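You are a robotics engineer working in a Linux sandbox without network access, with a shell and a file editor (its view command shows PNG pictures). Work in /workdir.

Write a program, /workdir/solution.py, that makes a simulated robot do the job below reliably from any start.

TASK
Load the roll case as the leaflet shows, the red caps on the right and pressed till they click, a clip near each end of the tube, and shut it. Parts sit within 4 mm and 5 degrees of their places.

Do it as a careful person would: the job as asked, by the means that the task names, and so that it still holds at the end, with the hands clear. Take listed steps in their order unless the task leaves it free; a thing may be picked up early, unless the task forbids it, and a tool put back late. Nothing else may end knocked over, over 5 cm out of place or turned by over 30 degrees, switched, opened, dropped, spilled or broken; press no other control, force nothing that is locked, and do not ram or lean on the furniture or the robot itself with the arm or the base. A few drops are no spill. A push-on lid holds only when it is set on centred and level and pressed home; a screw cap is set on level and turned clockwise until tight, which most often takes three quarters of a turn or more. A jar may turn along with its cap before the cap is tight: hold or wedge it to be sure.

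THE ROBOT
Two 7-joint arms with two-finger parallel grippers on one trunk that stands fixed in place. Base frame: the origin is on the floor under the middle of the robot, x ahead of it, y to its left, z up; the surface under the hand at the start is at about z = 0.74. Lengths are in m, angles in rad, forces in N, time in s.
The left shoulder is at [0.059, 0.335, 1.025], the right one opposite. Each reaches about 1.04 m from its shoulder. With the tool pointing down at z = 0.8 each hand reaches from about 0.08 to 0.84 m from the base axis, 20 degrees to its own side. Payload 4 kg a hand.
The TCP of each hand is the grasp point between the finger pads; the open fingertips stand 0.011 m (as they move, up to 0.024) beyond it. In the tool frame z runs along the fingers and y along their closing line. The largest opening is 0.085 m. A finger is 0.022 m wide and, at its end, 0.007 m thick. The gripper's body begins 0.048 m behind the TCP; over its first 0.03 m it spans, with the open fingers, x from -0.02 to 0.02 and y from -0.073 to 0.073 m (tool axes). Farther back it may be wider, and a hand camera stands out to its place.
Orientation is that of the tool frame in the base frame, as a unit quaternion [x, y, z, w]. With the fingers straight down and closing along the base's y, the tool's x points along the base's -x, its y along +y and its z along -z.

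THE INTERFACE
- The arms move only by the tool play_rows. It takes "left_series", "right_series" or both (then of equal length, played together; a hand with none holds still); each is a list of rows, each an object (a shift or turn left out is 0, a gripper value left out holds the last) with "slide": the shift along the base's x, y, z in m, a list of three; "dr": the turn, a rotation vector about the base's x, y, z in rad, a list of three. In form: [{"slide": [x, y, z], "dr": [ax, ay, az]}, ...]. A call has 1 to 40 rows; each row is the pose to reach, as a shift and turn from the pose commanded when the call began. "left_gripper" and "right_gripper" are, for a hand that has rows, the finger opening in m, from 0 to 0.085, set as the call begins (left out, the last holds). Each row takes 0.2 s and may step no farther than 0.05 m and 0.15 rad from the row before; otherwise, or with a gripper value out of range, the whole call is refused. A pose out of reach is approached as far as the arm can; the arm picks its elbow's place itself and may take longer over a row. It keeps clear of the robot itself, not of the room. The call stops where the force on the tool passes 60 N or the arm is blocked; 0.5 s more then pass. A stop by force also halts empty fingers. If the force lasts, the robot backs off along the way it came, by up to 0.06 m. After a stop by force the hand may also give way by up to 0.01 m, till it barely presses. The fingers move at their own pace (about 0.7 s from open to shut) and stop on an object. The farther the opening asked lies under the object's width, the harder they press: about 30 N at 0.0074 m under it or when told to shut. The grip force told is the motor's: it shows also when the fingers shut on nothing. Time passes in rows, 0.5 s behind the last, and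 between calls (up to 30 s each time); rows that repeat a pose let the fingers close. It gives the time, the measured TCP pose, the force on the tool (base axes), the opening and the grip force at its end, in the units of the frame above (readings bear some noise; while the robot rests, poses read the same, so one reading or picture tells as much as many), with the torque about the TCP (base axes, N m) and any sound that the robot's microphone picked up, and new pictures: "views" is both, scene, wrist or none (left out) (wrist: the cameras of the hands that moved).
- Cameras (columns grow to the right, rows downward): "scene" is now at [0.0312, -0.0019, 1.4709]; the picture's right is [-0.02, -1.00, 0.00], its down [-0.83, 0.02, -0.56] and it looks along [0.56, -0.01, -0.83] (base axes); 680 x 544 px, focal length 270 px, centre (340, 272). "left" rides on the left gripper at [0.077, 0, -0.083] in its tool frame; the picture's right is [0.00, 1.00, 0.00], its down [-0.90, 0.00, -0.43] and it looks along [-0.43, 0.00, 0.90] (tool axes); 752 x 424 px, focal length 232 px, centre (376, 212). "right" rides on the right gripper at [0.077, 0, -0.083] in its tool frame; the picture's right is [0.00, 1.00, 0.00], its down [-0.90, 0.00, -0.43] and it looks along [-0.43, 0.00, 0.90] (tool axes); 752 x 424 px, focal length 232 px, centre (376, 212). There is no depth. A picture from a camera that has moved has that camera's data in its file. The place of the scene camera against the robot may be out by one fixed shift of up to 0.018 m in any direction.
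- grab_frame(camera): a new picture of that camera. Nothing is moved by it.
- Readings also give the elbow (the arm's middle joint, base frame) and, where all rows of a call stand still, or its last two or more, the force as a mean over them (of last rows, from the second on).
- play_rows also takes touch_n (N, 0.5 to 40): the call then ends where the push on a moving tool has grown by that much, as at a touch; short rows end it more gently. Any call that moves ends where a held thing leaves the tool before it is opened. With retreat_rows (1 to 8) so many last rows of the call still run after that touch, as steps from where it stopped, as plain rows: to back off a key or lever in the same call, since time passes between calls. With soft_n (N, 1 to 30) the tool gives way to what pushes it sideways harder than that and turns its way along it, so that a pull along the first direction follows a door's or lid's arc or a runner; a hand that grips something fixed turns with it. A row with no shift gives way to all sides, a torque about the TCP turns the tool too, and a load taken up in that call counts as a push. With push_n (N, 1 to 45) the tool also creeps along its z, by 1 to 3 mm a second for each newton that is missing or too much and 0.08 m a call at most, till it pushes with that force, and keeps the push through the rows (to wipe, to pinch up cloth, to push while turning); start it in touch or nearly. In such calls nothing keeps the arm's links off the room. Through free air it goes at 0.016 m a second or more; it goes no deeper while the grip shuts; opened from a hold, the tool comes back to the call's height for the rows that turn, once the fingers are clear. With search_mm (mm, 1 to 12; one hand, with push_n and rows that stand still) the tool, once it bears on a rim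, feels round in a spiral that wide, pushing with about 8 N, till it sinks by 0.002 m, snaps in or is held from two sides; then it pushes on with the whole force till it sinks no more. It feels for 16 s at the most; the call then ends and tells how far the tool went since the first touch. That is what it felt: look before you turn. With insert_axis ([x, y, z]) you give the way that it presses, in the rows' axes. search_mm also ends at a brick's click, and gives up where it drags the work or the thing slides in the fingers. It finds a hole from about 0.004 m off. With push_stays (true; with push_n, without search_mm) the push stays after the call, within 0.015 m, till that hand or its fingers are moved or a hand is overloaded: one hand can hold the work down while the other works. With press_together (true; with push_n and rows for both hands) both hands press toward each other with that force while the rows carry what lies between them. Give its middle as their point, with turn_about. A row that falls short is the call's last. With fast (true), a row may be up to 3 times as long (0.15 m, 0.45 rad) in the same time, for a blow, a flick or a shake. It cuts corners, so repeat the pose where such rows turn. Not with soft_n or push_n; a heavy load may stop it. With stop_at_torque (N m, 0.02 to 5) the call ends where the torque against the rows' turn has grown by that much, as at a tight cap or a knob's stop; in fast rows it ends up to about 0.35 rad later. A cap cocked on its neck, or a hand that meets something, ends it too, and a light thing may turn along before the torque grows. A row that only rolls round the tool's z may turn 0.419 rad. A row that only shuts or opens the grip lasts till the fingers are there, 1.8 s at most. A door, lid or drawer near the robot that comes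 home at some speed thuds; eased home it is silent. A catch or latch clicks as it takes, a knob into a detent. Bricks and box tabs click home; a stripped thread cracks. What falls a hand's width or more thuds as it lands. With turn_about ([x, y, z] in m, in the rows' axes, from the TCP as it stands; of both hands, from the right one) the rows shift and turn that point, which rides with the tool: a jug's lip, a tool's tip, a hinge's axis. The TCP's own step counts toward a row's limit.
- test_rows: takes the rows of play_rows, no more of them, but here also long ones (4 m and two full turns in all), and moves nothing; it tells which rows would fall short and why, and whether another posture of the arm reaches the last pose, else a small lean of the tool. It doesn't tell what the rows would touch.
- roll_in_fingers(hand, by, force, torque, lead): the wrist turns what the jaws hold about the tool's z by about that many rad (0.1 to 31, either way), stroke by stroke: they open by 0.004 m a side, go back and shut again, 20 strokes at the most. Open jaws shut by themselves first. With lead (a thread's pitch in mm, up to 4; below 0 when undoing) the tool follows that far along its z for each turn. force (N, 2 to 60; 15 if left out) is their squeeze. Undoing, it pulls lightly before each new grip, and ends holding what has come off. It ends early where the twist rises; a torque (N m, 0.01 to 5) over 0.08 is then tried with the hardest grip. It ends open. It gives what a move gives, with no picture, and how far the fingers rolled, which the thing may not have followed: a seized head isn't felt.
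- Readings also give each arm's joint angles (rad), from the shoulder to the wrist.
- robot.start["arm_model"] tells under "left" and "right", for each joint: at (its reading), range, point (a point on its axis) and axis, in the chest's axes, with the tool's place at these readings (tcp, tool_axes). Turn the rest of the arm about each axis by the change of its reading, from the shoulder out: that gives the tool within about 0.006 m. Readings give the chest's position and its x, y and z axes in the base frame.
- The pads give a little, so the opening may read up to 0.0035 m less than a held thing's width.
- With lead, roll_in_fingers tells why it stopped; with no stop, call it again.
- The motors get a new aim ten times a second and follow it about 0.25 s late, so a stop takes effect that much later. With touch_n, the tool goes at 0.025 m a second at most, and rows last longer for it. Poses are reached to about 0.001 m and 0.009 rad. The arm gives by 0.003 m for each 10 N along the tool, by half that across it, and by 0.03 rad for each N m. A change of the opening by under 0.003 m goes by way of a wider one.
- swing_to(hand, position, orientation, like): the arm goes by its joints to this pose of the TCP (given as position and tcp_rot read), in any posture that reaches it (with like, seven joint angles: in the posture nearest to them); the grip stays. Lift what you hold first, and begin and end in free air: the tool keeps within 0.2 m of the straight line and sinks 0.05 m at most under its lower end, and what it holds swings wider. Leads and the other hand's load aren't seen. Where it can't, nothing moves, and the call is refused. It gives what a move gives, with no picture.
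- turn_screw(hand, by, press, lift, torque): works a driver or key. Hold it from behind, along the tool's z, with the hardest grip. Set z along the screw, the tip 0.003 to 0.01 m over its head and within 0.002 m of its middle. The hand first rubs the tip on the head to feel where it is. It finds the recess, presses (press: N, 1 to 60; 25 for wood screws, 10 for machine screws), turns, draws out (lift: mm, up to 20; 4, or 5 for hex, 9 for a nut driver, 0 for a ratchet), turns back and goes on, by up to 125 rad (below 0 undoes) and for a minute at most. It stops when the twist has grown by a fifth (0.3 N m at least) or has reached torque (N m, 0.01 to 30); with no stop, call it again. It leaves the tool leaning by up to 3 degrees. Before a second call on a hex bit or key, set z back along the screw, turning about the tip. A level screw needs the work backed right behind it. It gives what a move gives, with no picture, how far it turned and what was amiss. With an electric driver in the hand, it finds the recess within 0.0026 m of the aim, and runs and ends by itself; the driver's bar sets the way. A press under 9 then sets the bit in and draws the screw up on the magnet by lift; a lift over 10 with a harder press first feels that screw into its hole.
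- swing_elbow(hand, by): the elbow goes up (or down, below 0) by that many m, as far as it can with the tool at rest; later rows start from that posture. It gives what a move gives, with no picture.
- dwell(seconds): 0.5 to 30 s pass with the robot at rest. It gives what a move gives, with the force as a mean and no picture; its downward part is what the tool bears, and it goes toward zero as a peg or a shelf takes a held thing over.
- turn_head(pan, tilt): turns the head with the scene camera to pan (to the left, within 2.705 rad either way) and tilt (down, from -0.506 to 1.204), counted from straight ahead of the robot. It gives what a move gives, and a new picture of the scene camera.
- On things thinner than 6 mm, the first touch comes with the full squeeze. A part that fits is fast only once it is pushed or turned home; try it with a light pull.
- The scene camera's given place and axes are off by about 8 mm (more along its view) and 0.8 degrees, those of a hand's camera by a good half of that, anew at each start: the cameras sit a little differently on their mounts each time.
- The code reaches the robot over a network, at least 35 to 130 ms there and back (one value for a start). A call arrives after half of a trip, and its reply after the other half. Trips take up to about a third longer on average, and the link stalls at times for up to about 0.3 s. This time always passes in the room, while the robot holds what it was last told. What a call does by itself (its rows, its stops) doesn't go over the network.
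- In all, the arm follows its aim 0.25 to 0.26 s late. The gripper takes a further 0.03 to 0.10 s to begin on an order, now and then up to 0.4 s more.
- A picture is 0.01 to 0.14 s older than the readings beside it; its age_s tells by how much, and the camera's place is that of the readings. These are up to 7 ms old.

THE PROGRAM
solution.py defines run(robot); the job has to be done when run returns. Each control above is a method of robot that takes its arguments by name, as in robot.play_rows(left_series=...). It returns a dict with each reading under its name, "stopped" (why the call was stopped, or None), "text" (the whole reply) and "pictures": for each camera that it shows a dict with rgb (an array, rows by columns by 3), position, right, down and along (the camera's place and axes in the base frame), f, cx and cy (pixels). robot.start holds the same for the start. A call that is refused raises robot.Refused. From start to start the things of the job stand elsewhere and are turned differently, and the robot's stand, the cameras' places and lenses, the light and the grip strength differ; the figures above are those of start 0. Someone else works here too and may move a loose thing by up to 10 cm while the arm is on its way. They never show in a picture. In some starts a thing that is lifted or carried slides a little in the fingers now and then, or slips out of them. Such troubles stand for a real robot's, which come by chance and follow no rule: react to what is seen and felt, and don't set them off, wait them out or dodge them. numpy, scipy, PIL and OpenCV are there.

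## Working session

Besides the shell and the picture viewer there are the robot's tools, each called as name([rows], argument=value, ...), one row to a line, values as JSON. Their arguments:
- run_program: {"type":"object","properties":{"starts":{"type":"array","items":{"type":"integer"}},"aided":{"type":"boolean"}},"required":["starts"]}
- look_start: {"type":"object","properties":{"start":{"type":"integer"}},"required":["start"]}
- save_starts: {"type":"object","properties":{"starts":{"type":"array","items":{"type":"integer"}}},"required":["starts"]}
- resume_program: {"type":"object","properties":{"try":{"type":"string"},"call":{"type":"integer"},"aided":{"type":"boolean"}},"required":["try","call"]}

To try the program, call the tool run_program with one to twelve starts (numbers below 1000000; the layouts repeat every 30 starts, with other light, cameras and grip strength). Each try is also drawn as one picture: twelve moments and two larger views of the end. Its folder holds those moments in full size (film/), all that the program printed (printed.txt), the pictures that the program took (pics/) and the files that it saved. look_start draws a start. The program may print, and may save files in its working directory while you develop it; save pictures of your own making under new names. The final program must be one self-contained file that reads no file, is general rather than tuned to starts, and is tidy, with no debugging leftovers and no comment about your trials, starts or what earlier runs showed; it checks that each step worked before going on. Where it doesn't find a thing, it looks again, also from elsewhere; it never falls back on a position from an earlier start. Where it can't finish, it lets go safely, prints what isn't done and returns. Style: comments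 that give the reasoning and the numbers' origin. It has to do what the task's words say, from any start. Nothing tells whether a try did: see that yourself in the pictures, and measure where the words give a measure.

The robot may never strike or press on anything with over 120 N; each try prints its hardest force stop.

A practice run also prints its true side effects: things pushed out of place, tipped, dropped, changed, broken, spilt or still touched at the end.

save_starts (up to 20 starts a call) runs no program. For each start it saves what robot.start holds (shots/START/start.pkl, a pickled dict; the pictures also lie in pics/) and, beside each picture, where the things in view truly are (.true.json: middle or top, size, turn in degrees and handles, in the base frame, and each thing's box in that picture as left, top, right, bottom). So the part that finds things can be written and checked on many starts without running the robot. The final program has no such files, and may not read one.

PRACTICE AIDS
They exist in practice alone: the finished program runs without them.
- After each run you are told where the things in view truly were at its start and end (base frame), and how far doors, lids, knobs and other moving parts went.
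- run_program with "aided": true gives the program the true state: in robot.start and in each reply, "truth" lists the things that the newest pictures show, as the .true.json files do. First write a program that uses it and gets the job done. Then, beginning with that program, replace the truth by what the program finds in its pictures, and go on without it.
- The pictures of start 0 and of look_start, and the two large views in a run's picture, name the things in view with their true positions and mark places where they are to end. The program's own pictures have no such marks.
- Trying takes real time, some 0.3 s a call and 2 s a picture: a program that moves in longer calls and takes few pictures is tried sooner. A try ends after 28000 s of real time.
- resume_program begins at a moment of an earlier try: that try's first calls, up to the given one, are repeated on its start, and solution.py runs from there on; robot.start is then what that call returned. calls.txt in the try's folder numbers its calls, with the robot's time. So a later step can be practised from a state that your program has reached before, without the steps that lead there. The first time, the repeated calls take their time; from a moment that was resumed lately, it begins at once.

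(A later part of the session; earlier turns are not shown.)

run_program(starts=[30000,45001,60004,75005,90006,120007,150012,210013,300015,450016,600019,900020])

```text
start 30000: the program ran to its end; ended at 1437 s after 1195 calls; force stops 0; side effects: none; picture: runs/059_start30000/film.png
truly, at the start (base frame, m): roll case middle [0.582, -0.037, 0.774], turned -88.0 degrees; clear film roll middle [0.57, 0.298, 0.762], turned -78.0 degrees; aluminium foil roll middle [0.585, 0.23, 0.762], turned -78.0 degrees; parchment roll middle [0.555, 0.366, 0.763], turned -78.0 degrees; roll spindle middle [0.559, -0.266, 0.764], turned -86.0 degrees; roll spindle middle [0.563, -0.314, 0.764], turned -86.0 degrees; roll spindle middle [0.567, -0.362, 0.764], turned -86.0 degrees; guide tube middle [0.57, -0.41, 0.764], turned -86.0 degrees; guide clip middle [0.405, 0.076, 0.759], turned -90.0 degrees; guide clip middle [0.405, 0.03, 0.759], turned -90.0 degrees; spindle cap middle [0.41, -0.009, 0.754], turned -164.0 degrees; spindle cap middle [0.421, -0.081, 0.754], turned 11.0 degrees; spindle cap middle [0.343, -0.142, 0.75], turned 175.0 degrees; spindle tray middle [0.565, -0.338, 0.752], turned -86.0 degrees; roll tray middle [0.57, 0.298, 0.745], turned -78.0 degrees; roll case lid middle [0.74, -0.03, 0.917], turned to 112.0 degrees (shut 0.0, open 112.0)
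truly, at the end (base frame, m): roll case middle [0.582, -0.037, 0.774], turned -88.0 degrees; clear film roll middle [0.545, -0.038, 0.776], turned 2.0 degrees; aluminium foil roll middle [0.603, -0.036, 0.776], turned 2.0 degrees; parchment roll middle [0.662, -0.033, 0.777], turned 2.0 degrees; roll spindle middle [0.661, -0.032, 0.784], turned -178.0 degrees; roll spindle middle [0.603, -0.035, 0.784], turned -178.0 degrees; roll spindle middle [0.545, -0.037, 0.784], turned -178.0 degrees; guide tube middle [0.493, -0.041, 0.792], turned -178.0 degrees; guide clip middle [0.498, -0.153, 0.791], turned -178.0 degrees; guide clip middle [0.488, 0.073, 0.791], turned 2.0 degrees; spindle cap middle [0.552, -0.21, 0.784], turned -178.0 degrees; spindle cap middle [0.61, -0.208, 0.784], turned 2.0 degrees; spindle cap middle [0.668, -0.205, 0.784], turned 2.0 degrees; red tea towel middle [0.458, -0.752, 0.758]; blue dish cloth middle [0.69, -0.748, 0.759]
truly, parts that move: roll case lid turns from 0 (shut) to 112 (open) degrees: 112 at the start, -0 to 112 on the way, -0 at the end

start 45001: the program ran to its end; ended at 1426 s after 1131 calls; force stops 0; side effects: none; picture: runs/059_start45001/film.png
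truly, at the start (base frame, m): roll case middle [0.57, -0.062, 0.774], turned -103.0 degrees; clear film roll middle [0.462, 0.254, 0.762], turned -89.0 degrees; aluminium foil roll middle [0.463, 0.184, 0.762], turned -89.0 degrees; parchment roll middle [0.461, 0.324, 0.763], turned -89.0 degrees; roll spindle middle [0.53, -0.318, 0.764], turned -83.0 degrees; roll spindle middle [0.536, -0.365, 0.764], turned -83.0 degrees; roll spindle middle [0.543, -0.413, 0.764], turned -83.0 degrees; guide tube middle [0.549, -0.46, 0.764], turned -83.0 degrees; guide clip middle [0.313, 0.098, 0.755], turned 152.0 degrees; guide clip middle [0.34, 0.011, 0.759], turned 59.0 degrees; spindle cap middle [0.356, -0.073, 0.754], turned 88.0 degrees; spindle cap middle [0.354, -0.121, 0.754], turned 88.0 degrees; spindle cap middle [0.383, -0.227, 0.75], turned -70.0 degrees; spindle tray middle [0.539, -0.389, 0.752], turned -83.0 degrees; roll case lid middle [0.724, -0.097, 0.917], turned to 112.0 degrees (shut 0.0, open 112.0); roll tray middle [0.462, 0.254, 0.745], turned -89.0 degrees
truly, at the end (base frame, m): roll case middle [0.569, -0.063, 0.774], turned -103.0 degrees; clear film roll middle [0.533, -0.055, 0.777], turned -13.0 degrees; aluminium foil roll middle [0.589, -0.068, 0.776], turned -13.0 degrees; parchment roll middle [0.646, -0.081, 0.777], turned -14.0 degrees; roll spindle middle [0.647, -0.08, 0.784], turned 167.0 degrees; roll spindle middle [0.59, -0.067, 0.784], turned 167.0 degrees; roll spindle middle [0.534, -0.053, 0.784], turned 167.0 degrees; guide tube middle [0.483, -0.042, 0.792], turned 167.0 degrees; guide clip middle [0.457, -0.152, 0.791], turned -13.0 degrees; guide clip middle [0.508, 0.068, 0.791], turned 167.0 degrees; spindle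 cap middle [0.494, -0.222, 0.784], turned -13.0 degrees; spindle cap middle [0.55, -0.235, 0.784], turned -13.0 degrees; spindle cap middle [0.607, -0.248, 0.784], turned 161.0 degrees; red tea towel middle [0.408, -0.802, 0.758]; spindle tray middle [0.539, -0.387, 0.752], turned -83.0 degrees; blue dish cloth middle [0.64, -0.798, 0.759]
truly, parts that move: roll case lid turns from 0 (shut) to 112 (open) degrees: 112 at the start, -0 to 112 on the way, -0 at the end

start 60004: the program ran to its end; ended at 1412 s after 1179 calls; force stops 0; side effects: none; picture: runs/059_start60004/film.png
truly, at the start (base frame, m): roll case middle [0.515, -0.098, 0.774], turned -93.0 degrees; clear film roll middle [0.445, 0.24, 0.762], turned -86.0 degrees; aluminium foil roll middle [0.45, 0.171, 0.762], turned -86.0 degrees; parchment roll middle [0.44, 0.31, 0.763], turned -86.0 degrees; roll spindle middle [0.45, -0.318, 0.764], turned -90.0 degrees; roll spindle middle [0.45, -0.366, 0.764], turned -90.0 degrees; roll spindle middle [0.45, -0.414, 0.764], turned -90.0 degrees; guide tube middle [0.45, -0.462, 0.764], turned -90.0 degrees; guide clip middle [0.267, 0.09, 0.755], turned -179.0 degrees; guide clip middle [0.323, -0.041, 0.759], turned 108.0 degrees; spindle cap middle [0.321, -0.085, 0.754], turned 128.0 degrees; spindle cap middle [0.29, -0.156, 0.754], turned 18.0 degrees; spindle cap middle [0.29, -0.232, 0.75], turned 79.0 degrees; spindle tray middle [0.45, -0.39, 0.752], turned -90.0 degrees; roll case lid middle [0.673, -0.105, 0.917], turned to 112.0 degrees (shut 0.0, open 112.0); roll tray middle [0.445, 0.24, 0.745], turned -86.0 degrees
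truly, at the end (base frame, m): roll case middle [0.515, -0.098, 0.774], turned -93.0 degrees; clear film roll middle [0.477, -0.096, 0.777], turned -2.0 degrees; aluminium foil roll middle [0.535, -0.1, 0.777], turned -3.0 degrees; parchment roll middle [0.594, -0.102, 0.776], turned -3.0 degrees; roll spindle middle [0.594, -0.101, 0.784], turned 177.0 degrees; roll spindle middle [0.536, -0.098, 0.784], turned 177.0 degrees; roll spindle middle [0.478, -0.095, 0.784], turned 178.0 degrees; guide tube middle [0.425, -0.095, 0.792], turned 178.0 degrees; guide clip middle [0.42, -0.207, 0.791], turned -2.0 degrees; guide clip middle [0.43, 0.018, 0.791], turned 178.0 degrees; spindle cap middle [0.471, -0.268, 0.784], turned -2.0 degrees; spindle cap middle [0.528, -0.271, 0.784], turned -2.0 degrees; spindle cap middle [0.586, -0.273, 0.784], turned -3.0 degrees; red tea towel middle [0.358, -0.802, 0.758]; spindle tray middle [0.45, -0.391, 0.752], turned -90.0 degrees; blue dish cloth middle [0.59, -0.797, 0.759]
truly, parts that move: roll case lid turns from 0 (shut) to 112 (open) degrees: 112 at the start, -0 to 112 on the way, -0 at the end

start 75005: the program ran to its end; ended at 1405 s after 1157 calls; force stops 0; side effects: none; picture: runs/059_start75005/film.png
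truly, at the start (base frame, m): roll case middle [0.508, -0.021, 0.774], turned -105.0 degrees; clear film roll middle [0.439, 0.298, 0.762], turned -93.0 degrees; aluminium foil roll middle [0.435, 0.228, 0.762], turned -93.0 degrees; parchment roll middle [0.443, 0.368, 0.763], turned -93.0 degrees; roll spindle middle [0.455, -0.268, 0.764], turned -89.0 degrees; roll spindle middle [0.456, -0.316, 0.764], turned -89.0 degrees; roll spindle middle [0.456, -0.364, 0.764], turned -89.0 degrees; guide tube middle [0.457, -0.412, 0.764], turned -89.0 degrees; guide clip middle [0.306, 0.113, 0.759], turned -90.0 degrees; guide clip middle [0.306, 0.067, 0.759], turned -90.0 degrees; spindle cap middle [0.306, 0.017, 0.754], turned 90.0 degrees; spindle cap middle [0.328, -0.059, 0.754], turned -171.0 degrees; spindle cap middle [0.322, -0.168, 0.75], turned 16.0 degrees; roll case lid middle [0.661, -0.063, 0.917], turned to 112.0 degrees (shut 0.0, open 112.0); spindle tray middle [0.456, -0.339, 0.752], turned -89.0 degrees; roll tray middle [0.439, 0.298, 0.745], turned -93.0 degrees
truly, at the end (base frame, m): roll case middle [0.508, -0.021, 0.774], turned -105.0 degrees; clear film roll middle [0.473, -0.011, 0.777], turned -15.0 degrees; aluminium foil roll middle [0.528, -0.027, 0.776], turned -15.0 degrees; parchment roll middle [0.584, -0.041, 0.777], turned -15.0 degrees; roll spindle middle [0.584, -0.041, 0.784], turned 165.0 degrees; roll spindle middle [0.528, -0.025, 0.784], turned 165.0 degrees; roll spindle middle [0.473, -0.01, 0.784], turned 165.0 degrees; guide tube middle [0.422, 0.004, 0.792], turned 165.0 degrees; guide clip middle [0.392, -0.107, 0.791], turned 165.0 degrees; guide clip middle [0.451, 0.111, 0.791], turned -15.0 degrees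; spindle cap middle [0.427, -0.177, 0.784], turned 169.0 degrees; spindle cap middle [0.482, -0.192, 0.784], turned 165.0 degrees; spindle cap middle [0.538, -0.207, 0.784], turned -15.0 degrees; red tea towel middle [0.358, -0.752, 0.758]; blue dish cloth middle [0.59, -0.747, 0.759]; spindle tray middle [0.456, -0.34, 0.752], turned -89.0 degrees
truly, parts that move: roll case lid turns from 0 (shut) to 112 (open) degrees: 112 at the start, -0 to 112 on the way, -0 at the end
the spindle cap has been moved

start 90006: the program ran to its end; ended at 1252 s after 1033 calls; force stops 0; side effects: none; picture: runs/059_start90006/film.png
truly, at the start (base frame, m): roll case middle [0.534, -0.045, 0.774], turned -94.0 degrees; clear film roll middle [0.5, 0.25, 0.762], turned -90.0 degrees; aluminium foil roll middle [0.5, 0.18, 0.762], turned -90.0 degrees; parchment roll middle [0.5, 0.32, 0.763], turned -90.0 degrees; roll spindle middle [0.523, -0.319, 0.764], turned -101.0 degrees; roll spindle middle [0.513, -0.366, 0.764], turned -101.0 degrees; roll spindle middle [0.504, -0.414, 0.764], turned -101.0 degrees; guide tube middle [0.495, -0.461, 0.764], turned -101.0 degrees; guide clip middle [0.344, 0.106, 0.755], turned 6.0 degrees; guide clip middle [0.344, -0.028, 0.759], turned -86.0 degrees; spindle cap middle [0.347, -0.078, 0.754], turned 94.0 degrees; spindle cap middle [0.35, -0.126, 0.754], turned 94.0 degrees; spindle cap middle [0.334, -0.179, 0.754], turned 168.0 degrees; roll tray middle [0.5, 0.25, 0.745], turned -90.0 degrees; roll case lid middle [0.692, -0.055, 0.917], turned to 112.0 degrees (shut 0.0, open 112.0); roll case leaflet middle [0.803, 0.217, 0.873], turned -88.0 degrees
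truly, at the end (base frame, m): roll case middle [0.534, -0.045, 0.774], turned -94.0 degrees; clear film roll middle [0.497, -0.042, 0.777], turned -4.0 degrees; aluminium foil roll middle [0.555, -0.047, 0.777], turned -4.0 degrees; parchment roll middle [0.614, -0.05, 0.777], turned -4.0 degrees; roll spindle middle [0.613, -0.049, 0.784], turned 176.0 degrees; roll spindle middle [0.555, -0.045, 0.784], turned 176.0 degrees; roll spindle middle [0.497, -0.042, 0.784], turned 176.0 degrees; guide tube middle [0.445, -0.04, 0.792], turned 176.0 degrees; guide clip middle [0.438, -0.152, 0.791], turned 176.0 degrees; guide clip middle [0.452, 0.074, 0.791], turned -4.0 degrees; spindle cap middle [0.486, -0.214, 0.784], turned -4.0 degrees; spindle cap middle [0.544, -0.218, 0.784], turned 176.0 degrees; spindle cap middle [0.602, -0.221, 0.784], turned 176.0 degrees; red tea towel middle [0.408, -0.802, 0.758]; spindle tray middle [0.509, -0.389, 0.752], turned -101.0 degrees; blue dish cloth middle [0.64, -0.797, 0.759]
truly, parts that move: roll case lid turns from 0 (shut) to 112 (open) degrees: 112 at the start, -0 to 112 on the way, -0 at the end

start 120007: the program ran to its end; ended at 1546 s after 1248 calls; force stops 0; side effects: none; picture: runs/059_start120007/film.png
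truly, at the start (base frame, m): roll case middle [0.49, -0.129, 0.774], turned -91.0 degrees; clear film roll middle [0.481, 0.203, 0.762], turned -86.0 degrees; aluminium foil roll middle [0.485, 0.133, 0.762], turned -86.0 degrees; parchment roll middle [0.477, 0.273, 0.763], turned -86.0 degrees; roll spindle middle [0.476, -0.37, 0.764], turned -87.0 degrees; roll spindle middle [0.478, -0.418, 0.764], turned -87.0 degrees; roll spindle middle [0.481, -0.466, 0.764], turned -87.0 degrees; guide tube middle [0.484, -0.514, 0.764], turned -87.0 degrees; guide clip middle [0.282, 0.049, 0.755], turned 111.0 degrees; guide clip middle [0.293, -0.041, 0.759], turned -114.0 degrees; spindle cap middle [0.305, -0.12, 0.754], turned 90.0 degrees; spindle cap middle [0.305, -0.168, 0.754], turned 90.0 degrees; spindle cap middle [0.289, -0.287, 0.75], turned 141.0 degrees; roll case lid middle [0.649, -0.131, 0.917], turned to 112.0 degrees (shut 0.0, open 112.0); spindle tray middle [0.48, -0.441, 0.752], turned -87.0 degrees; roll tray middle [0.481, 0.203, 0.745], turned -86.0 degrees
truly, at the end (base frame, m): roll case middle [0.55, -0.125, 0.774], turned -96.0 degrees; clear film roll middle [0.514, -0.122, 0.776], turned -6.0 degrees; aluminium foil roll middle [0.571, -0.127, 0.776], turned -6.0 degrees; parchment roll middle [0.629, -0.135, 0.776], turned -6.0 degrees; roll spindle middle [0.63, -0.133, 0.784], turned 174.0 degrees; roll spindle middle [0.571, -0.126, 0.784], turned 174.0 degrees; roll spindle middle [0.514, -0.12, 0.784], turned 174.0 degrees; guide tube middle [0.461, -0.117, 0.792], turned 174.0 degrees; guide clip middle [0.449, -0.229, 0.791], turned -6.0 degrees; guide clip middle [0.473, -0.006, 0.791], turned -6.0 degrees; spindle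 cap middle [0.496, -0.293, 0.784], turned 174.0 degrees; spindle cap middle [0.553, -0.299, 0.784], turned 174.0 degrees; spindle cap middle [0.612, -0.305, 0.784], turned 174.0 degrees; spindle tray middle [0.479, -0.436, 0.752], turned -88.0 degrees; red tea towel middle [0.358, -0.852, 0.758]; blue dish cloth middle [0.59, -0.848, 0.759]
truly, parts that move: roll case lid turns from 0 (shut) to 112 (open) degrees: 112 at the start, -0 to 112 on the way, -0 at the end
the case has been moved

start 150012: the program ran to its end; ended at 1495 s after 1183 calls; force stops 0; side effects: none; picture: runs/059_start150012/film.png
truly, at the start (base frame, m): roll case middle [0.599, 0.001, 0.774], turned -91.0 degrees; clear film roll middle [0.55, 0.3, 0.762], turned -90.0 degrees; aluminium foil roll middle [0.55, 0.23, 0.762], turned -90.0 degrees; parchment roll middle [0.55, 0.37, 0.763], turned -90.0 degrees; roll spindle middle [0.551, -0.246, 0.764], turned -85.0 degrees; roll spindle middle [0.555, -0.294, 0.764], turned -85.0 degrees; roll spindle middle [0.559, -0.341, 0.764], turned -85.0 degrees; guide tube middle [0.564, -0.389, 0.764], turned -85.0 degrees; guide clip middle [0.394, 0.156, 0.755], turned 45.0 degrees; guide clip middle [0.4, 0.077, 0.759], turned -36.0 degrees; spindle cap middle [0.418, -0.031, 0.754], turned 88.0 degrees; spindle cap middle [0.416, -0.079, 0.754], turned 88.0 degrees; spindle cap middle [0.343, -0.122, 0.75], turned 27.0 degrees; roll tray middle [0.55, 0.3, 0.745], turned -90.0 degrees; spindle tray middle [0.557, -0.317, 0.752], turned -85.0 degrees; roll case lid middle [0.757, -0.002, 0.917], turned to 112.0 degrees (shut 0.0, open 112.0)
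truly, at the end (base frame, m): roll case middle [0.6, 0.002, 0.774], turned -92.0 degrees; clear film roll middle [0.562, 0.004, 0.777], turned -2.0 degrees; aluminium foil roll middle [0.62, 0.001, 0.776], turned -1.0 degrees; parchment roll middle [0.679, 0.0, 0.777], turned -2.0 degrees; roll spindle middle [0.679, 0.001, 0.784], turned 178.0 degrees; roll spindle middle [0.62, 0.002, 0.784], turned 179.0 degrees; roll spindle middle [0.563, 0.004, 0.784], turned 178.0 degrees; guide tube middle [0.51, 0.005, 0.792], turned 178.0 degrees; guide clip middle [0.507, -0.11, 0.791], turned -2.0 degrees; guide clip middle [0.513, 0.117, 0.791], turned -2.0 degrees; spindle cap middle [0.558, -0.169, 0.784], turned -2.0 degrees; spindle cap middle [0.616, -0.171, 0.784], turned 179.0 degrees; spindle cap middle [0.674, -0.172, 0.784], turned 178.0 degrees; red tea towel middle [0.458, -0.752, 0.758]
truly, parts that move: roll case lid turns from 0 (shut) to 112 (open) degrees: 112 at the start, -0 to 112 on the way, -0 at the end

start 210013: the program ran to its end; ended at 1395 s after 1169 calls; force stops 0; side effects: none; picture: runs/059_start210013/film.png
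truly, at the start (base frame, m): roll case middle [0.501, 0.022, 0.774], turned -91.0 degrees; clear film roll middle [0.427, 0.355, 0.762], turned -83.0 degrees; aluminium foil roll middle [0.436, 0.285, 0.762], turned -83.0 degrees; parchment roll middle [0.418, 0.424, 0.763], turned -83.0 degrees; roll spindle middle [0.47, -0.202, 0.764], turned -90.0 degrees; roll spindle middle [0.471, -0.25, 0.764], turned -90.0 degrees; roll spindle middle [0.471, -0.298, 0.764], turned -90.0 degrees; guide tube middle [0.471, -0.346, 0.764], turned -90.0 degrees; guide clip middle [0.256, 0.162, 0.755], turned -149.0 degrees; guide clip middle [0.311, 0.106, 0.759], turned -86.0 degrees; spindle cap middle [0.243, 0.049, 0.75], turned -145.0 degrees; spindle cap middle [0.318, 0.008, 0.754], turned 94.0 degrees; spindle cap middle [0.246, -0.142, 0.75], turned -21.0 degrees; roll case lid middle [0.66, 0.019, 0.917], turned to 112.0 degrees (shut 0.0, open 112.0); roll tray middle [0.427, 0.355, 0.745], turned -83.0 degrees; roll case leaflet middle [0.768, 0.315, 0.873], turned -90.0 degrees
truly, at the end (base frame, m): roll case middle [0.502, 0.022, 0.774], turned -91.0 degrees; clear film roll middle [0.464, 0.023, 0.777], turned -1.0 degrees; aluminium foil roll middle [0.523, 0.023, 0.777], turned -1.0 degrees; parchment roll middle [0.58, 0.021, 0.777], turned -1.0 degrees; roll spindle middle [0.581, 0.022, 0.784], turned 179.0 degrees; roll spindle middle [0.523, 0.023, 0.784], turned 179.0 degrees; roll spindle middle [0.465, 0.024, 0.784], turned 179.0 degrees; guide tube middle [0.412, 0.025, 0.792], turned 179.0 degrees; guide clip middle [0.41, -0.089, 0.791], turned 179.0 degrees; guide clip middle [0.415, 0.138, 0.791], turned -1.0 degrees; spindle cap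 middle [0.461, -0.149, 0.784], turned 179.0 degrees; spindle cap middle [0.52, -0.15, 0.784], turned -1.0 degrees; spindle cap middle [0.577, -0.151, 0.784], turned -1.0 degrees; red tea towel middle [0.358, -0.702, 0.758]; blue dish cloth middle [0.59, -0.697, 0.759]; roll tray middle [0.427, 0.355, 0.745], turned -83.0 degrees
truly, parts that move: roll case lid turns from 0 (shut) to 112 (open) degrees: 112 at the start, -0 to 112 on the way, -0 at the end
the spindle cap has been moved

start 300015: the program ran to its end; ended at 1338 s after 1094 calls; force stops 0; side effects: none; picture: runs/059_start300015/film.png
truly, at the start (base frame, m): roll case middle [0.567, 0.084, 0.774], turned -81.0 degrees; clear film roll middle [0.474, 0.389, 0.762], turned -91.0 degrees; aluminium foil roll middle [0.474, 0.319, 0.762], turned -91.0 degrees; parchment roll middle [0.475, 0.459, 0.763], turned -91.0 degrees; roll spindle middle [0.5, -0.168, 0.764], turned -90.0 degrees; roll spindle middle [0.5, -0.216, 0.764], turned -90.0 degrees; roll spindle middle [0.5, -0.264, 0.764], turned -90.0 degrees; guide tube middle [0.5, -0.312, 0.764], turned -90.0 degrees; guide clip middle [0.34, 0.186, 0.759], turned 13.0 degrees; guide clip middle [0.364, 0.122, 0.759], turned -86.0 degrees; spindle cap middle [0.298, 0.041, 0.75], turned 66.0 degrees; spindle cap middle [0.353, -0.026, 0.754], turned -180.0 degrees; spindle cap middle [0.365, -0.098, 0.75], turned 116.0 degrees; roll tray middle [0.474, 0.389, 0.745], turned -91.0 degrees; spindle tray middle [0.5, -0.24, 0.752], turned -90.0 degrees; roll case lid middle [0.723, 0.11, 0.917], turned to 112.0 degrees (shut 0.0, open 112.0)
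truly, at the end (base frame, m): roll case middle [0.567, 0.084, 0.774], turned -81.0 degrees; clear film roll middle [0.53, 0.078, 0.777], turned 10.0 degrees; aluminium foil roll middle [0.588, 0.087, 0.777], turned 9.0 degrees; parchment roll middle [0.645, 0.094, 0.776], turned 9.0 degrees; roll spindle middle [0.645, 0.098, 0.784], turned -171.0 degrees; roll spindle middle [0.588, 0.088, 0.784], turned -171.0 degrees; roll spindle middle [0.531, 0.079, 0.784], turned -171.0 degrees; guide tube middle [0.478, 0.069, 0.792], turned -171.0 degrees; guide clip middle [0.497, -0.042, 0.791], turned 9.0 degrees; guide clip middle [0.46, 0.181, 0.791], turned 9.0 degrees; spindle cap middle [0.559, -0.092, 0.784], turned -171.0 degrees; spindle cap middle [0.617, -0.082, 0.784], turned 9.0 degrees; spindle cap middle [0.673, -0.073, 0.784], turned -171.0 degrees; red tea towel middle [0.408, -0.652, 0.758]; blue dish cloth middle [0.64, -0.647, 0.759]; roll tray middle [0.474, 0.389, 0.745], turned -91.0 degrees
truly, parts that move: roll case lid turns from 0 (shut) to 112 (open) degrees: 112 at the start, -0 to 112 on the way, -0 at the end

start 450016: the program ran to its end; ended at 1267 s after 1025 calls; force stops 0; side effects: none; picture: runs/059_start450016/film.png
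truly, at the start (base frame, m): roll case middle [0.603, 0.052, 0.774], turned -91.0 degrees; clear film roll middle [0.546, 0.381, 0.762], turned -84.0 degrees; aluminium foil roll middle [0.554, 0.312, 0.762], turned -84.0 degrees; parchment roll middle [0.539, 0.451, 0.763], turned -84.0 degrees; roll spindle middle [0.55, -0.168, 0.764], turned -90.0 degrees; roll spindle middle [0.55, -0.216, 0.764], turned -90.0 degrees; roll spindle middle [0.55, -0.264, 0.764], turned -90.0 degrees; guide tube middle [0.55, -0.312, 0.764], turned -90.0 degrees; guide clip middle [0.404, 0.166, 0.759], turned -91.0 degrees; guide clip middle [0.403, 0.12, 0.759], turned -91.0 degrees; spindle cap middle [0.403, 0.07, 0.754], turned 89.0 degrees; spindle cap middle [0.422, 0.02, 0.754], turned 81.0 degrees; spindle cap middle [0.382, -0.102, 0.75], turned -176.0 degrees; roll tray middle [0.546, 0.381, 0.745], turned -84.0 degrees; fittings tray middle [0.403, 0.07, 0.745], turned -91.0 degrees; roll case lid middle [0.762, 0.048, 0.917], turned to 112.0 degrees (shut 0.0, open 112.0)
truly, at the end (base frame, m): roll case middle [0.603, 0.052, 0.774], turned -91.0 degrees; clear film roll middle [0.565, 0.053, 0.777], turned -1.0 degrees; aluminium foil roll middle [0.625, 0.051, 0.777], turned -1.0 degrees; parchment roll middle [0.683, 0.051, 0.777], turned -1.0 degrees; roll spindle middle [0.683, 0.051, 0.784], turned 179.0 degrees; roll spindle middle [0.624, 0.052, 0.784], turned 179.0 degrees; roll spindle middle [0.566, 0.053, 0.784], turned 179.0 degrees; guide tube middle [0.514, 0.054, 0.792], turned 179.0 degrees; guide clip middle [0.511, -0.059, 0.791], turned 179.0 degrees; guide clip middle [0.516, 0.167, 0.791], turned -1.0 degrees; spindle cap middle [0.563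, -0.12, 0.784], turned -1.0 degrees; spindle cap middle [0.621, -0.121, 0.784], turned -1.0 degrees; spindle cap middle [0.679, -0.122, 0.784], turned 179.0 degrees; red tea towel middle [0.458, -0.652, 0.758]; roll tray middle [0.546, 0.382, 0.745], turned -84.0 degrees; blue dish cloth middle [0.69, -0.647, 0.759]
truly, parts that move: roll case lid turns from 0 (shut) to 112 (open) degrees: 112 at the start, -0 to 112 on the way, -0 at the end
the spindle cap has been moved

start 600019: the program ran to its end; ended at 1284 s after 1059 calls; force stops 0; side effects: none; picture: runs/059_start600019/film.png
truly, at the start (base frame, m): roll case middle [0.536, -0.006, 0.774], turned -85.0 degrees; clear film roll middle [0.479, 0.296, 0.762], turned -90.0 degrees; aluminium foil roll middle [0.479, 0.226, 0.762], turned -90.0 degrees; parchment roll middle [0.48, 0.366, 0.763], turned -90.0 degrees; roll spindle middle [0.554, -0.257, 0.764], turned -92.0 degrees; roll spindle middle [0.552, -0.305, 0.764], turned -92.0 degrees; roll spindle middle [0.55, -0.353, 0.764], turned -92.0 degrees; guide tube middle [0.548, -0.401, 0.764], turned -92.0 degrees; guide clip middle [0.335, 0.129, 0.755], turned 8.0 degrees; guide clip middle [0.342, 0.021, 0.759], turned -94.0 degrees; spindle cap middle [0.339, -0.029, 0.754], turned 86.0 degrees; spindle cap middle [0.336, -0.077, 0.754], turned 86.0 degrees; spindle cap middle [0.314, -0.123, 0.754], turned 7.0 degrees; roll case lid middle [0.694, 0.007, 0.917], turned to 112.0 degrees (shut 0.0, open 112.0); spindle tray middle [0.551, -0.328, 0.752], turned -92.0 degrees; roll tray middle [0.479, 0.296, 0.745], turned -90.0 degrees
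truly, at the end (base frame, m): roll case middle [0.536, -0.006, 0.774], turned -85.0 degrees; clear film roll middle [0.499, -0.009, 0.777], turned 5.0 degrees; aluminium foil roll middle [0.556, -0.005, 0.776], turned 4.0 degrees; parchment roll middle [0.614, -0.001, 0.777], turned 4.0 degrees; roll spindle middle [0.614, 0.001, 0.784], turned -176.0 degrees; roll spindle middle [0.557, -0.003, 0.784], turned -176.0 degrees; roll spindle middle [0.499, -0.008, 0.784], turned -175.0 degrees; guide tube middle [0.446, -0.013, 0.792], turned -175.0 degrees; guide clip middle [0.455, -0.126, 0.791], turned -175.0 degrees; guide clip middle [0.437, 0.101, 0.791], turned 5.0 degrees; spindle cap middle [0.513, -0.18, 0.784], turned 5.0 degrees; spindle cap middle [0.57, -0.176, 0.784], turned -176.0 degrees; spindle cap middle [0.628, -0.171, 0.784], turned 4.0 degrees; red tea towel middle [0.408, -0.752, 0.758]; blue dish cloth middle [0.64, -0.748, 0.759]; spindle tray middle [0.551, -0.328, 0.752], turned -92.0 degrees
truly, parts that move: roll case lid turns from 0 (shut) to 112 (open) degrees: 112 at the start, -0 to 112 on the way, -0 at the end
a clip is not seen on the tube

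start 900020: the program ran to its end; ended at 1353 s after 1079 calls; force stops 0; side effects: none; picture: runs/059_start900020/film.png
truly, at the start (base frame, m): roll case middle [0.523, -0.08, 0.774], turned -97.0 degrees; clear film roll middle [0.475, 0.246, 0.762], turned -86.0 degrees; aluminium foil roll middle [0.479, 0.176, 0.762], turned -86.0 degrees; parchment roll middle [0.47, 0.316, 0.763], turned -86.0 degrees; roll spindle middle [0.437, -0.312, 0.764], turned -89.0 degrees; roll spindle middle [0.438, -0.36, 0.764], turned -89.0 degrees; roll spindle middle [0.438, -0.408, 0.764], turned -89.0 degrees; guide tube middle [0.439, -0.456, 0.764], turned -89.0 degrees; guide clip middle [0.264, 0.122, 0.755], turned -55.0 degrees; guide clip middle [0.319, -0.028, 0.759], turned -96.0 degrees; spindle cap middle [0.314, -0.078, 0.754], turned 84.0 degrees; spindle cap middle [0.309, -0.125, 0.754], turned 84.0 degrees; spindle cap middle [0.306, -0.188, 0.754], turned 73.0 degrees; spindle tray middle [0.438, -0.383, 0.752], turned -89.0 degrees; roll tray middle [0.475, 0.246, 0.745], turned -86.0 degrees; roll case lid middle [0.68, -0.1, 0.917], turned to 112.0 degrees (shut 0.0, open 112.0)
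truly, at the end (base frame, m): roll case middle [0.523, -0.08, 0.774], turned -97.0 degrees; clear film roll middle [0.487, -0.076, 0.777], turned -7.0 degrees; aluminium foil roll middle [0.544, -0.083, 0.777], turned -7.0 degrees; parchment roll middle [0.601, -0.093, 0.776], turned -7.0 degrees; roll spindle middle [0.601, -0.091, 0.784], turned 173.0 degrees; roll spindle middle [0.544, -0.083, 0.784], turned 173.0 degrees; roll spindle middle [0.486, -0.074, 0.784], turned 173.0 degrees; guide tube middle [0.434, -0.068, 0.792], turned 173.0 degrees; guide clip middle [0.42, -0.18, 0.791], turned 173.0 degrees; guide clip middle [0.449, 0.043, 0.791], turned -7.0 degrees; spindle cap middle [0.464, -0.245, 0.784], turned -7.0 degrees; spindle cap middle [0.521, -0.254, 0.784], turned 173.0 degrees; spindle cap middle [0.58, -0.263, 0.784], turned 173.0 degrees; red tea towel middle [0.358, -0.802, 0.758]; spindle tray middle [0.438, -0.385, 0.752], turned -89.0 degrees; blue dish cloth middle [0.59, -0.798, 0.759]
truly, parts that move: roll case lid turns from 0 (shut) to 112 (open) degrees: 112 at the start, -0 to 112 on the way, -0 at the end
```

```bash
cd /workdir && python dev/endchk.py <<E
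30000 582 -37 -88 545 -38 603 -36 662 -33 661 -32 603 -35 545 -37 493 -41 498 -153 488 73 552 -210 610 -208 668 -205
45001 569 -63 -103 533 -55 589 -68 646 -81 647 -80 590 -67 534 -53 483 -42 457 -152 508 68 494 -222 550 -235 607 -248
60004 515 -98 -93 477 -96 535 -100 594 -102 594 -101 536 -98 478 -95 425 -95 420 -207 430 18 471 -268 528 -271 586 -273
75005 508 -21 -105 473 -11 528 -27 584 -41 584 -41 528 -25 473 -10 422 4 392 -107 451 111 427 -177 482 -192 538 -207
90006 534 -45 -94 497 -42 555 -47 614 -50 613 -49 555 -45 497 -42 445 -40 438 -152 452 74 486 -214 544 -218 602 -221
120007 550 -125 -96 514 -122 571 -127 629 -135 630 -133 571 -126 514 -120 461 -117 449 -229 473 -6 496 -293 553 -299 612 -305
150012 600 2 -92 562 4 620 1 679 0 679 1 620 2 563 4 510 5 507 -110 513 117 558 -169 616 -171 674 -172
210013 502 22 -91 464 23 523 23 580 21 581 22 523 23 465 24 412 25 410 -89 415 138 461 -149 520 -150 577 -151
300015 567 84 -81 530 78 588 87 645 94 645 98 588 88 531 79 478 69 497 -42 460 181 559 -92 617 -82 673 -73
450016 603 52 -91 565 53 625 51 683 51 683 51 624 52 566 53 514 54 511 -59 516 167 563 -120 621 -121 679 -122
600019 536 -6 -85 499 -9 556 -5 614 -1 614 1 557 -3 499 -8 446 -13 455 -126 437 101 513 -180 570 -176 628 -171
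900020 523 -80 -97 487 -76 544 -83 601 -93 601 -91 544 -83 486 -74 434 -68 420 -180 449 43 464 -245 521 -254 580 -263
E
cat dev/endchk.py; ls runs/059_start600019/pics | grep png | tail -22; grep -n "def clip_places" -B22 -A32 solution.py; grep -n "def laid" -A32 solution.py; cat dev/g.py
```

```text
30000 rolls   0.6   0.1   0.6 | sp   1.7   1.1   1.5 | tube  -0.3 | clips   0.6   0.8 | caps   0.4  -0.0   0.5 | maxdx 1.2 max 1.7
45001 rolls  -0.4  -0.3  -0.0 | sp   1.2   0.9   1.8 | tube   0.9 | clips   0.9   0.7 | caps   0.1   0.2   0.5 | maxdx 1.5 max 1.9
60004 rolls   0.3  -1.1  -0.5 | sp   0.5   0.9   1.4 | tube  -1.0 | clips  -0.1  -0.9 | caps   0.2  -0.3   0.3 | maxdx 1.1 max 1.4
75005 rolls   0.3  -0.5   1.0 | sp   1.0   1.5   1.3 | tube   1.2 | clips  -0.8  -1.0 | caps   0.1   0.3   0.7 | maxdx 1.1 max 1.6
90006 rolls   0.6  -0.7   0.1 | sp   1.0   1.3   0.6 | tube  -0.7 | clips   0.1   0.5 | caps   0.3  -0.0   0.7 | maxdx 1.2 max 1.3
120007 rolls  -0.7   0.1  -2.0 | sp   0.1   1.1   1.3 | tube  -1.0 | clips  -0.7  -2.4 | caps  -0.6  -0.8  -0.8 | maxdx 1.4 max 2.8
150012 rolls   0.9  -0.4   0.3 | sp   1.3   0.6   0.9 | tube   0.4 | clips  -1.6  -0.6 | caps  -0.1  -0.5   0.2 | maxdx 1.0 max 1.7
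210013 rolls   0.2   1.5   0.7 | sp   1.7   1.5   1.2 | tube   1.0 | clips   0.0   1.1 | caps   0.1   0.4   0.7 | maxdx 1.0 max 1.7
300015 rolls   0.2  -0.5  -3.0 | sp   0.9   0.5   1.0 | tube  -0.1 | clips   0.3   0.3 | caps  -0.3   0.0  -0.3 | maxdx 0.9 max 3.0
450016 rolls   0.3  -0.6   0.5 | sp   0.5   0.4   0.3 | tube   0.4 | clips   0.3   0.4 | caps  -0.7  -0.6  -0.6 | maxdx 1.0 max 1.2
600019 rolls  -0.1  -0.6  -1.1 | sp   0.9   1.3   0.9 | tube   0.1 | clips  -0.3   1.4 | caps   0.3  -0.1   0.3 | maxdx 1.0 max 1.5
900020 rolls  -0.7  -0.3  -2.8 | sp  -0.9  -0.3   1.2 | tube   0.4 | clips   0.6  -0.6 | caps   0.8  -0.8  -2.1 | maxdx 1.1 max 2.8
import sys,numpy as np
# line: start case(x y yaw) film foil paper spindles(3) tube clips(2) caps(3), mm
for l in sys.stdin:
    v=l.split()
    if not v: continue
    s=v[0]; v=np.array(v[1:],float); c=v[:2]; P=v[3:].reshape(-1,2)
    # yaw from the clips and caps is finer than the rounded degree
    best=None
    T=np.array([(-37,0),(21,0),(79,0),(79,1),(21,1),(-37,1),(-90,0),(-90,-113),(-90,113),(-37,-172),(21,-172),(79,-172)],float)
    for a in np.arange(-.5,.51,.05)+v[2]+90:
        t=np.radians(a); R=np.array([[np.cos(t),-np.sin(t)],[np.sin(t),np.cos(t)]]); L=(P-c)@R
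        e=((L-T)[[3,4,5,6,7,8,9,10,11],0]**2).sum()
        if best is None or e<best[0]: best=(e,L)
    L=best[1]; T[3:6,1]=0; D=np.linalg.norm(L-T,axis=1); f=lambda i:' '.join(f'{x:5.1f}' for x in (L-T)[i,1])
    print(s,'rolls',f([0,1,2]),'| sp',f([3,4,5]),'| tube',f([6]),'| clips',f([7,8]),'| caps',f([9,10,11]),'| maxdx %.1f max %.1f'%(abs(L-T)[:,0].max(),D.max()))
706_scene.png
714_right.png
719_right.png
724_right.png
736_scene.png
756_scene.png
757_scene.png
762_right.png
768_right.png
775_right.png
802_left.png
815_scene.png
825_left.png
829_left.png
834_left.png
881_left.png
914_left.png
928_scene.png
938_left.png
942_left.png
950_left.png
996_left.png
782-    if not near:
783-        return Part(kind, rough.p, -Z)
784-    x, y, _ = min(near, key=lambda part: norm(part.p - rough.p)).p
785-    guesses = [Part(kind, vec(x, y, TABLE + 2 + kind.length / 2), -Z)]
786-    guesses += [Part(kind, vec(x, y, TABLE + 2 + kind.width / 2), spin(Z * yaw) @ X) for yaw in range(0, 180, 6)]
787-    part = max((fit_fitting(pictures, guess, 5) for guess in guesses), key=lambda part: part.score)
788-    if part.axis[2]:
789-        return part
790-    # What lies may lean on the tray's rim, by some 15 degrees.
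791-    axes = [unit(spin(Z * yaw) @ part.axis + Z * slope) for yaw in (0, -4, 4) for slope in (0, -0.27, 0.27)]
792-    return max((fit_fitting(pictures, Part(kind, part.p, axis), 5) for axis in axes), key=lambda part: part.score)
793-
794-
795-def bears_clip(picture, tube):
796-    """Whether a blue stretch, more than half a clip long, is on the end the tube's axis points to.
797-    Glare may leave only one flank of it blue."""
798-    ss = steps(170)
799-    points = skin(picture, Part(CLIP, tube.p, tube.axis), ss, 70)
800-    blue = np.percentile(tint(CLIP, cv2.blur(picture.colours(points), (1, 5))), 85, axis=1)
801-    return np.sum((blue > np.median(blue) + 0.17) & picture.shows(points).all(1) & (ss > 30)) > CLIP.length * 0.6
802-
803-
804:def clip_places(picture, tube):
805-    """How far from the laid tube's middle its clips are. From above their blue may be washed out,
806-    but their flanks stand out from the dark case. The near end of a flank runs on into the
807-    clip's end face, so it is the far end that is measured."""
808-    ss, eye = steps(150, 0.5), (picture.eye.p - tube.p) @ tube.axis
809-    flanks = picture.colours(skin(picture, Part(CLIP, tube.p, tube.axis), ss, 50)[:, [0, -1]])[..., 2].mean(1)
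810-    dark, light = np.percentile(flanks, (50, 92))
811-    labels, count = ndimage.label(flanks > max((dark + light) / 2, dark + 30))
812-    stretches = [ss[labels == k + 1] - eye for k in range(count)]
813-    ends = [max(stretch, key=abs) for stretch in stretches if np.ptp(stretch) > CLIP.length * 0.6]
814-    return [eye + end - math.copysign(CLIP.length / 2 - 0.4, end) for end in ends]      # 0.4: its rounded rim
815-
816-
817-def finger_room(fittings, pose, opening):
818-    """The least gap between the open fingers, 22 by 12 mm each at a fitting's height, and these fittings."""
819-    gaps = [np.hypot(*np.maximum(abs(pose.local(part.p + Z * 8)[:2]) - (11, opening / 2 + 12), 0)) - part.kind.width / 2
820-            for part in fittings]
821-    return min(gaps, default=99)
822-
823-
824-def clutter(picture, part, pose):
825-    """How much is in the way of the open fingers: the edges in their footprints, seen from above."""
826-    ahead = unit(np.cross(pose.R[:, 1], -Z))
827-    foot = vec(*pose.at(0, 0, FINGER)[:2], TABLE + 9)
828-    near = part.kind.width / 2 + 3
829-    worst = 0.0
830-    for side in (1, -1):
831-        patch = picture.colours(grid(foot, ahead, pose.R[:, 1] * side, steps(15), np.arange(near, near + 14)))
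832-        patch = np.log(cv2.GaussianBlur(patch, (0, 0), 0.8) + 20)
833-        worst = max(worst, np.percentile(np.linalg.norm(np.gradient(patch, axis=(0, 1)), axis=(0, 3)), 95))
834-    return worst
835-
836-
1017:    def laid(self, kind, x, z):
1018-        """A roll or the tube as it lies in the case, and the picture of it."""
1019-        part = Part(kind, self.case.at(x, 0, z), self.case.R[:, 1])
1020-        picture = self.view(self.right, part.p, [heading(self.case.R[:, 0])], 215)
1021-        picture.eye = picture.eye.moved(-part.axis * rim_shift(picture, self.case, x + 20))
1022-        part = fit_sides(picture, part, Z, (-135, 135), 10)
1023-        ended = fit_ends(picture, part, (1.5 - kind.length / 2, kind.length / 2 - 1.5), 10)    # its rims are rounded
1024-        if part.score < 2.5:
1025-            raise Trouble(f"the {kind.name} is not seen in its place")
1026-        return ended, picture
1027-
1028-    def fitting(self, hand, kind):
1029-        """A loose cap or clip, the one most to this hand's side, and a picture from over it.
1030-        What the head sees near a hand that holds something is on that thing, not on the table."""
1031-        busy = [other.pose.p for other in (self.left, self.right) if other.trail]
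1032-        for least, picture in zip((0.17, 0.14, 0.1), self.overviews()):
1033-            rough = [part for part in spot_fittings(picture, kind, WORKPLACE + Z * 15, 560)
1034-                     if part.score > least and self.on_table(part)
1035-                     and all(norm(picture.spot(picture.pixels(part.p), p[2]) - p) > 190 for p in busy)]
1036-            for part in sorted(rough[:3], key=lambda part: -part.p[1] * hand.sign):
1037-                try:
1038-                    return self.fitting_near(hand, part)
1039-                except Trouble:
1040-                    continue
1041-            hand.park()
1042-        raise Trouble(f"no {kind.name} is in sight")
1043-
1044-    def fitting_near(self, hand, rough):
1045-        """It takes two views, from places well apart. Glare may hide the part from some sides, so
1046-        closer ones are taken till two show it clearly. A cap high over the table is on a spindle."""
1047-        pictures = []
1048-        for turn, distance, aside in ((0, 175, 100), (0, 175, 0), (0, 135, -60), (90, 135, 60), (-45, 135, 60)):
1049-            yaws = [(yaw + turn) * hand.sign for yaw in (60, 100, 20, 150, 200)]
import sys,glob
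from PIL import Image
# g.py scale cols run/start:name[:crop] ...
sc,cols=float(sys.argv[1]),int(sys.argv[2]);ims=[]
for a in sys.argv[3:]:
    a=a.split(':');f=glob.glob(f'/workdir/runs/{a[0].replace("/","_start")}/pics/{a[1]}_*.png')[0]
    im=Image.open(f).convert('RGB')
    if len(a)>2: im=im.crop([int(v) for v in a[2].split(',')])
    ims.append(im.resize((int(im.width*sc),int(im.height*sc)),Image.LANCZOS))
w=max(i.width for i in ims);h=max(i.height for i in ims)
W=Image.new('RGB',(w*cols,h*((len(ims)+cols-1)//cols)))
for k,i in enumerate(ims): W.paste(i,(w*(k%cols),h*(k//cols)))
W.save('/workdir/dev/a.png')
```

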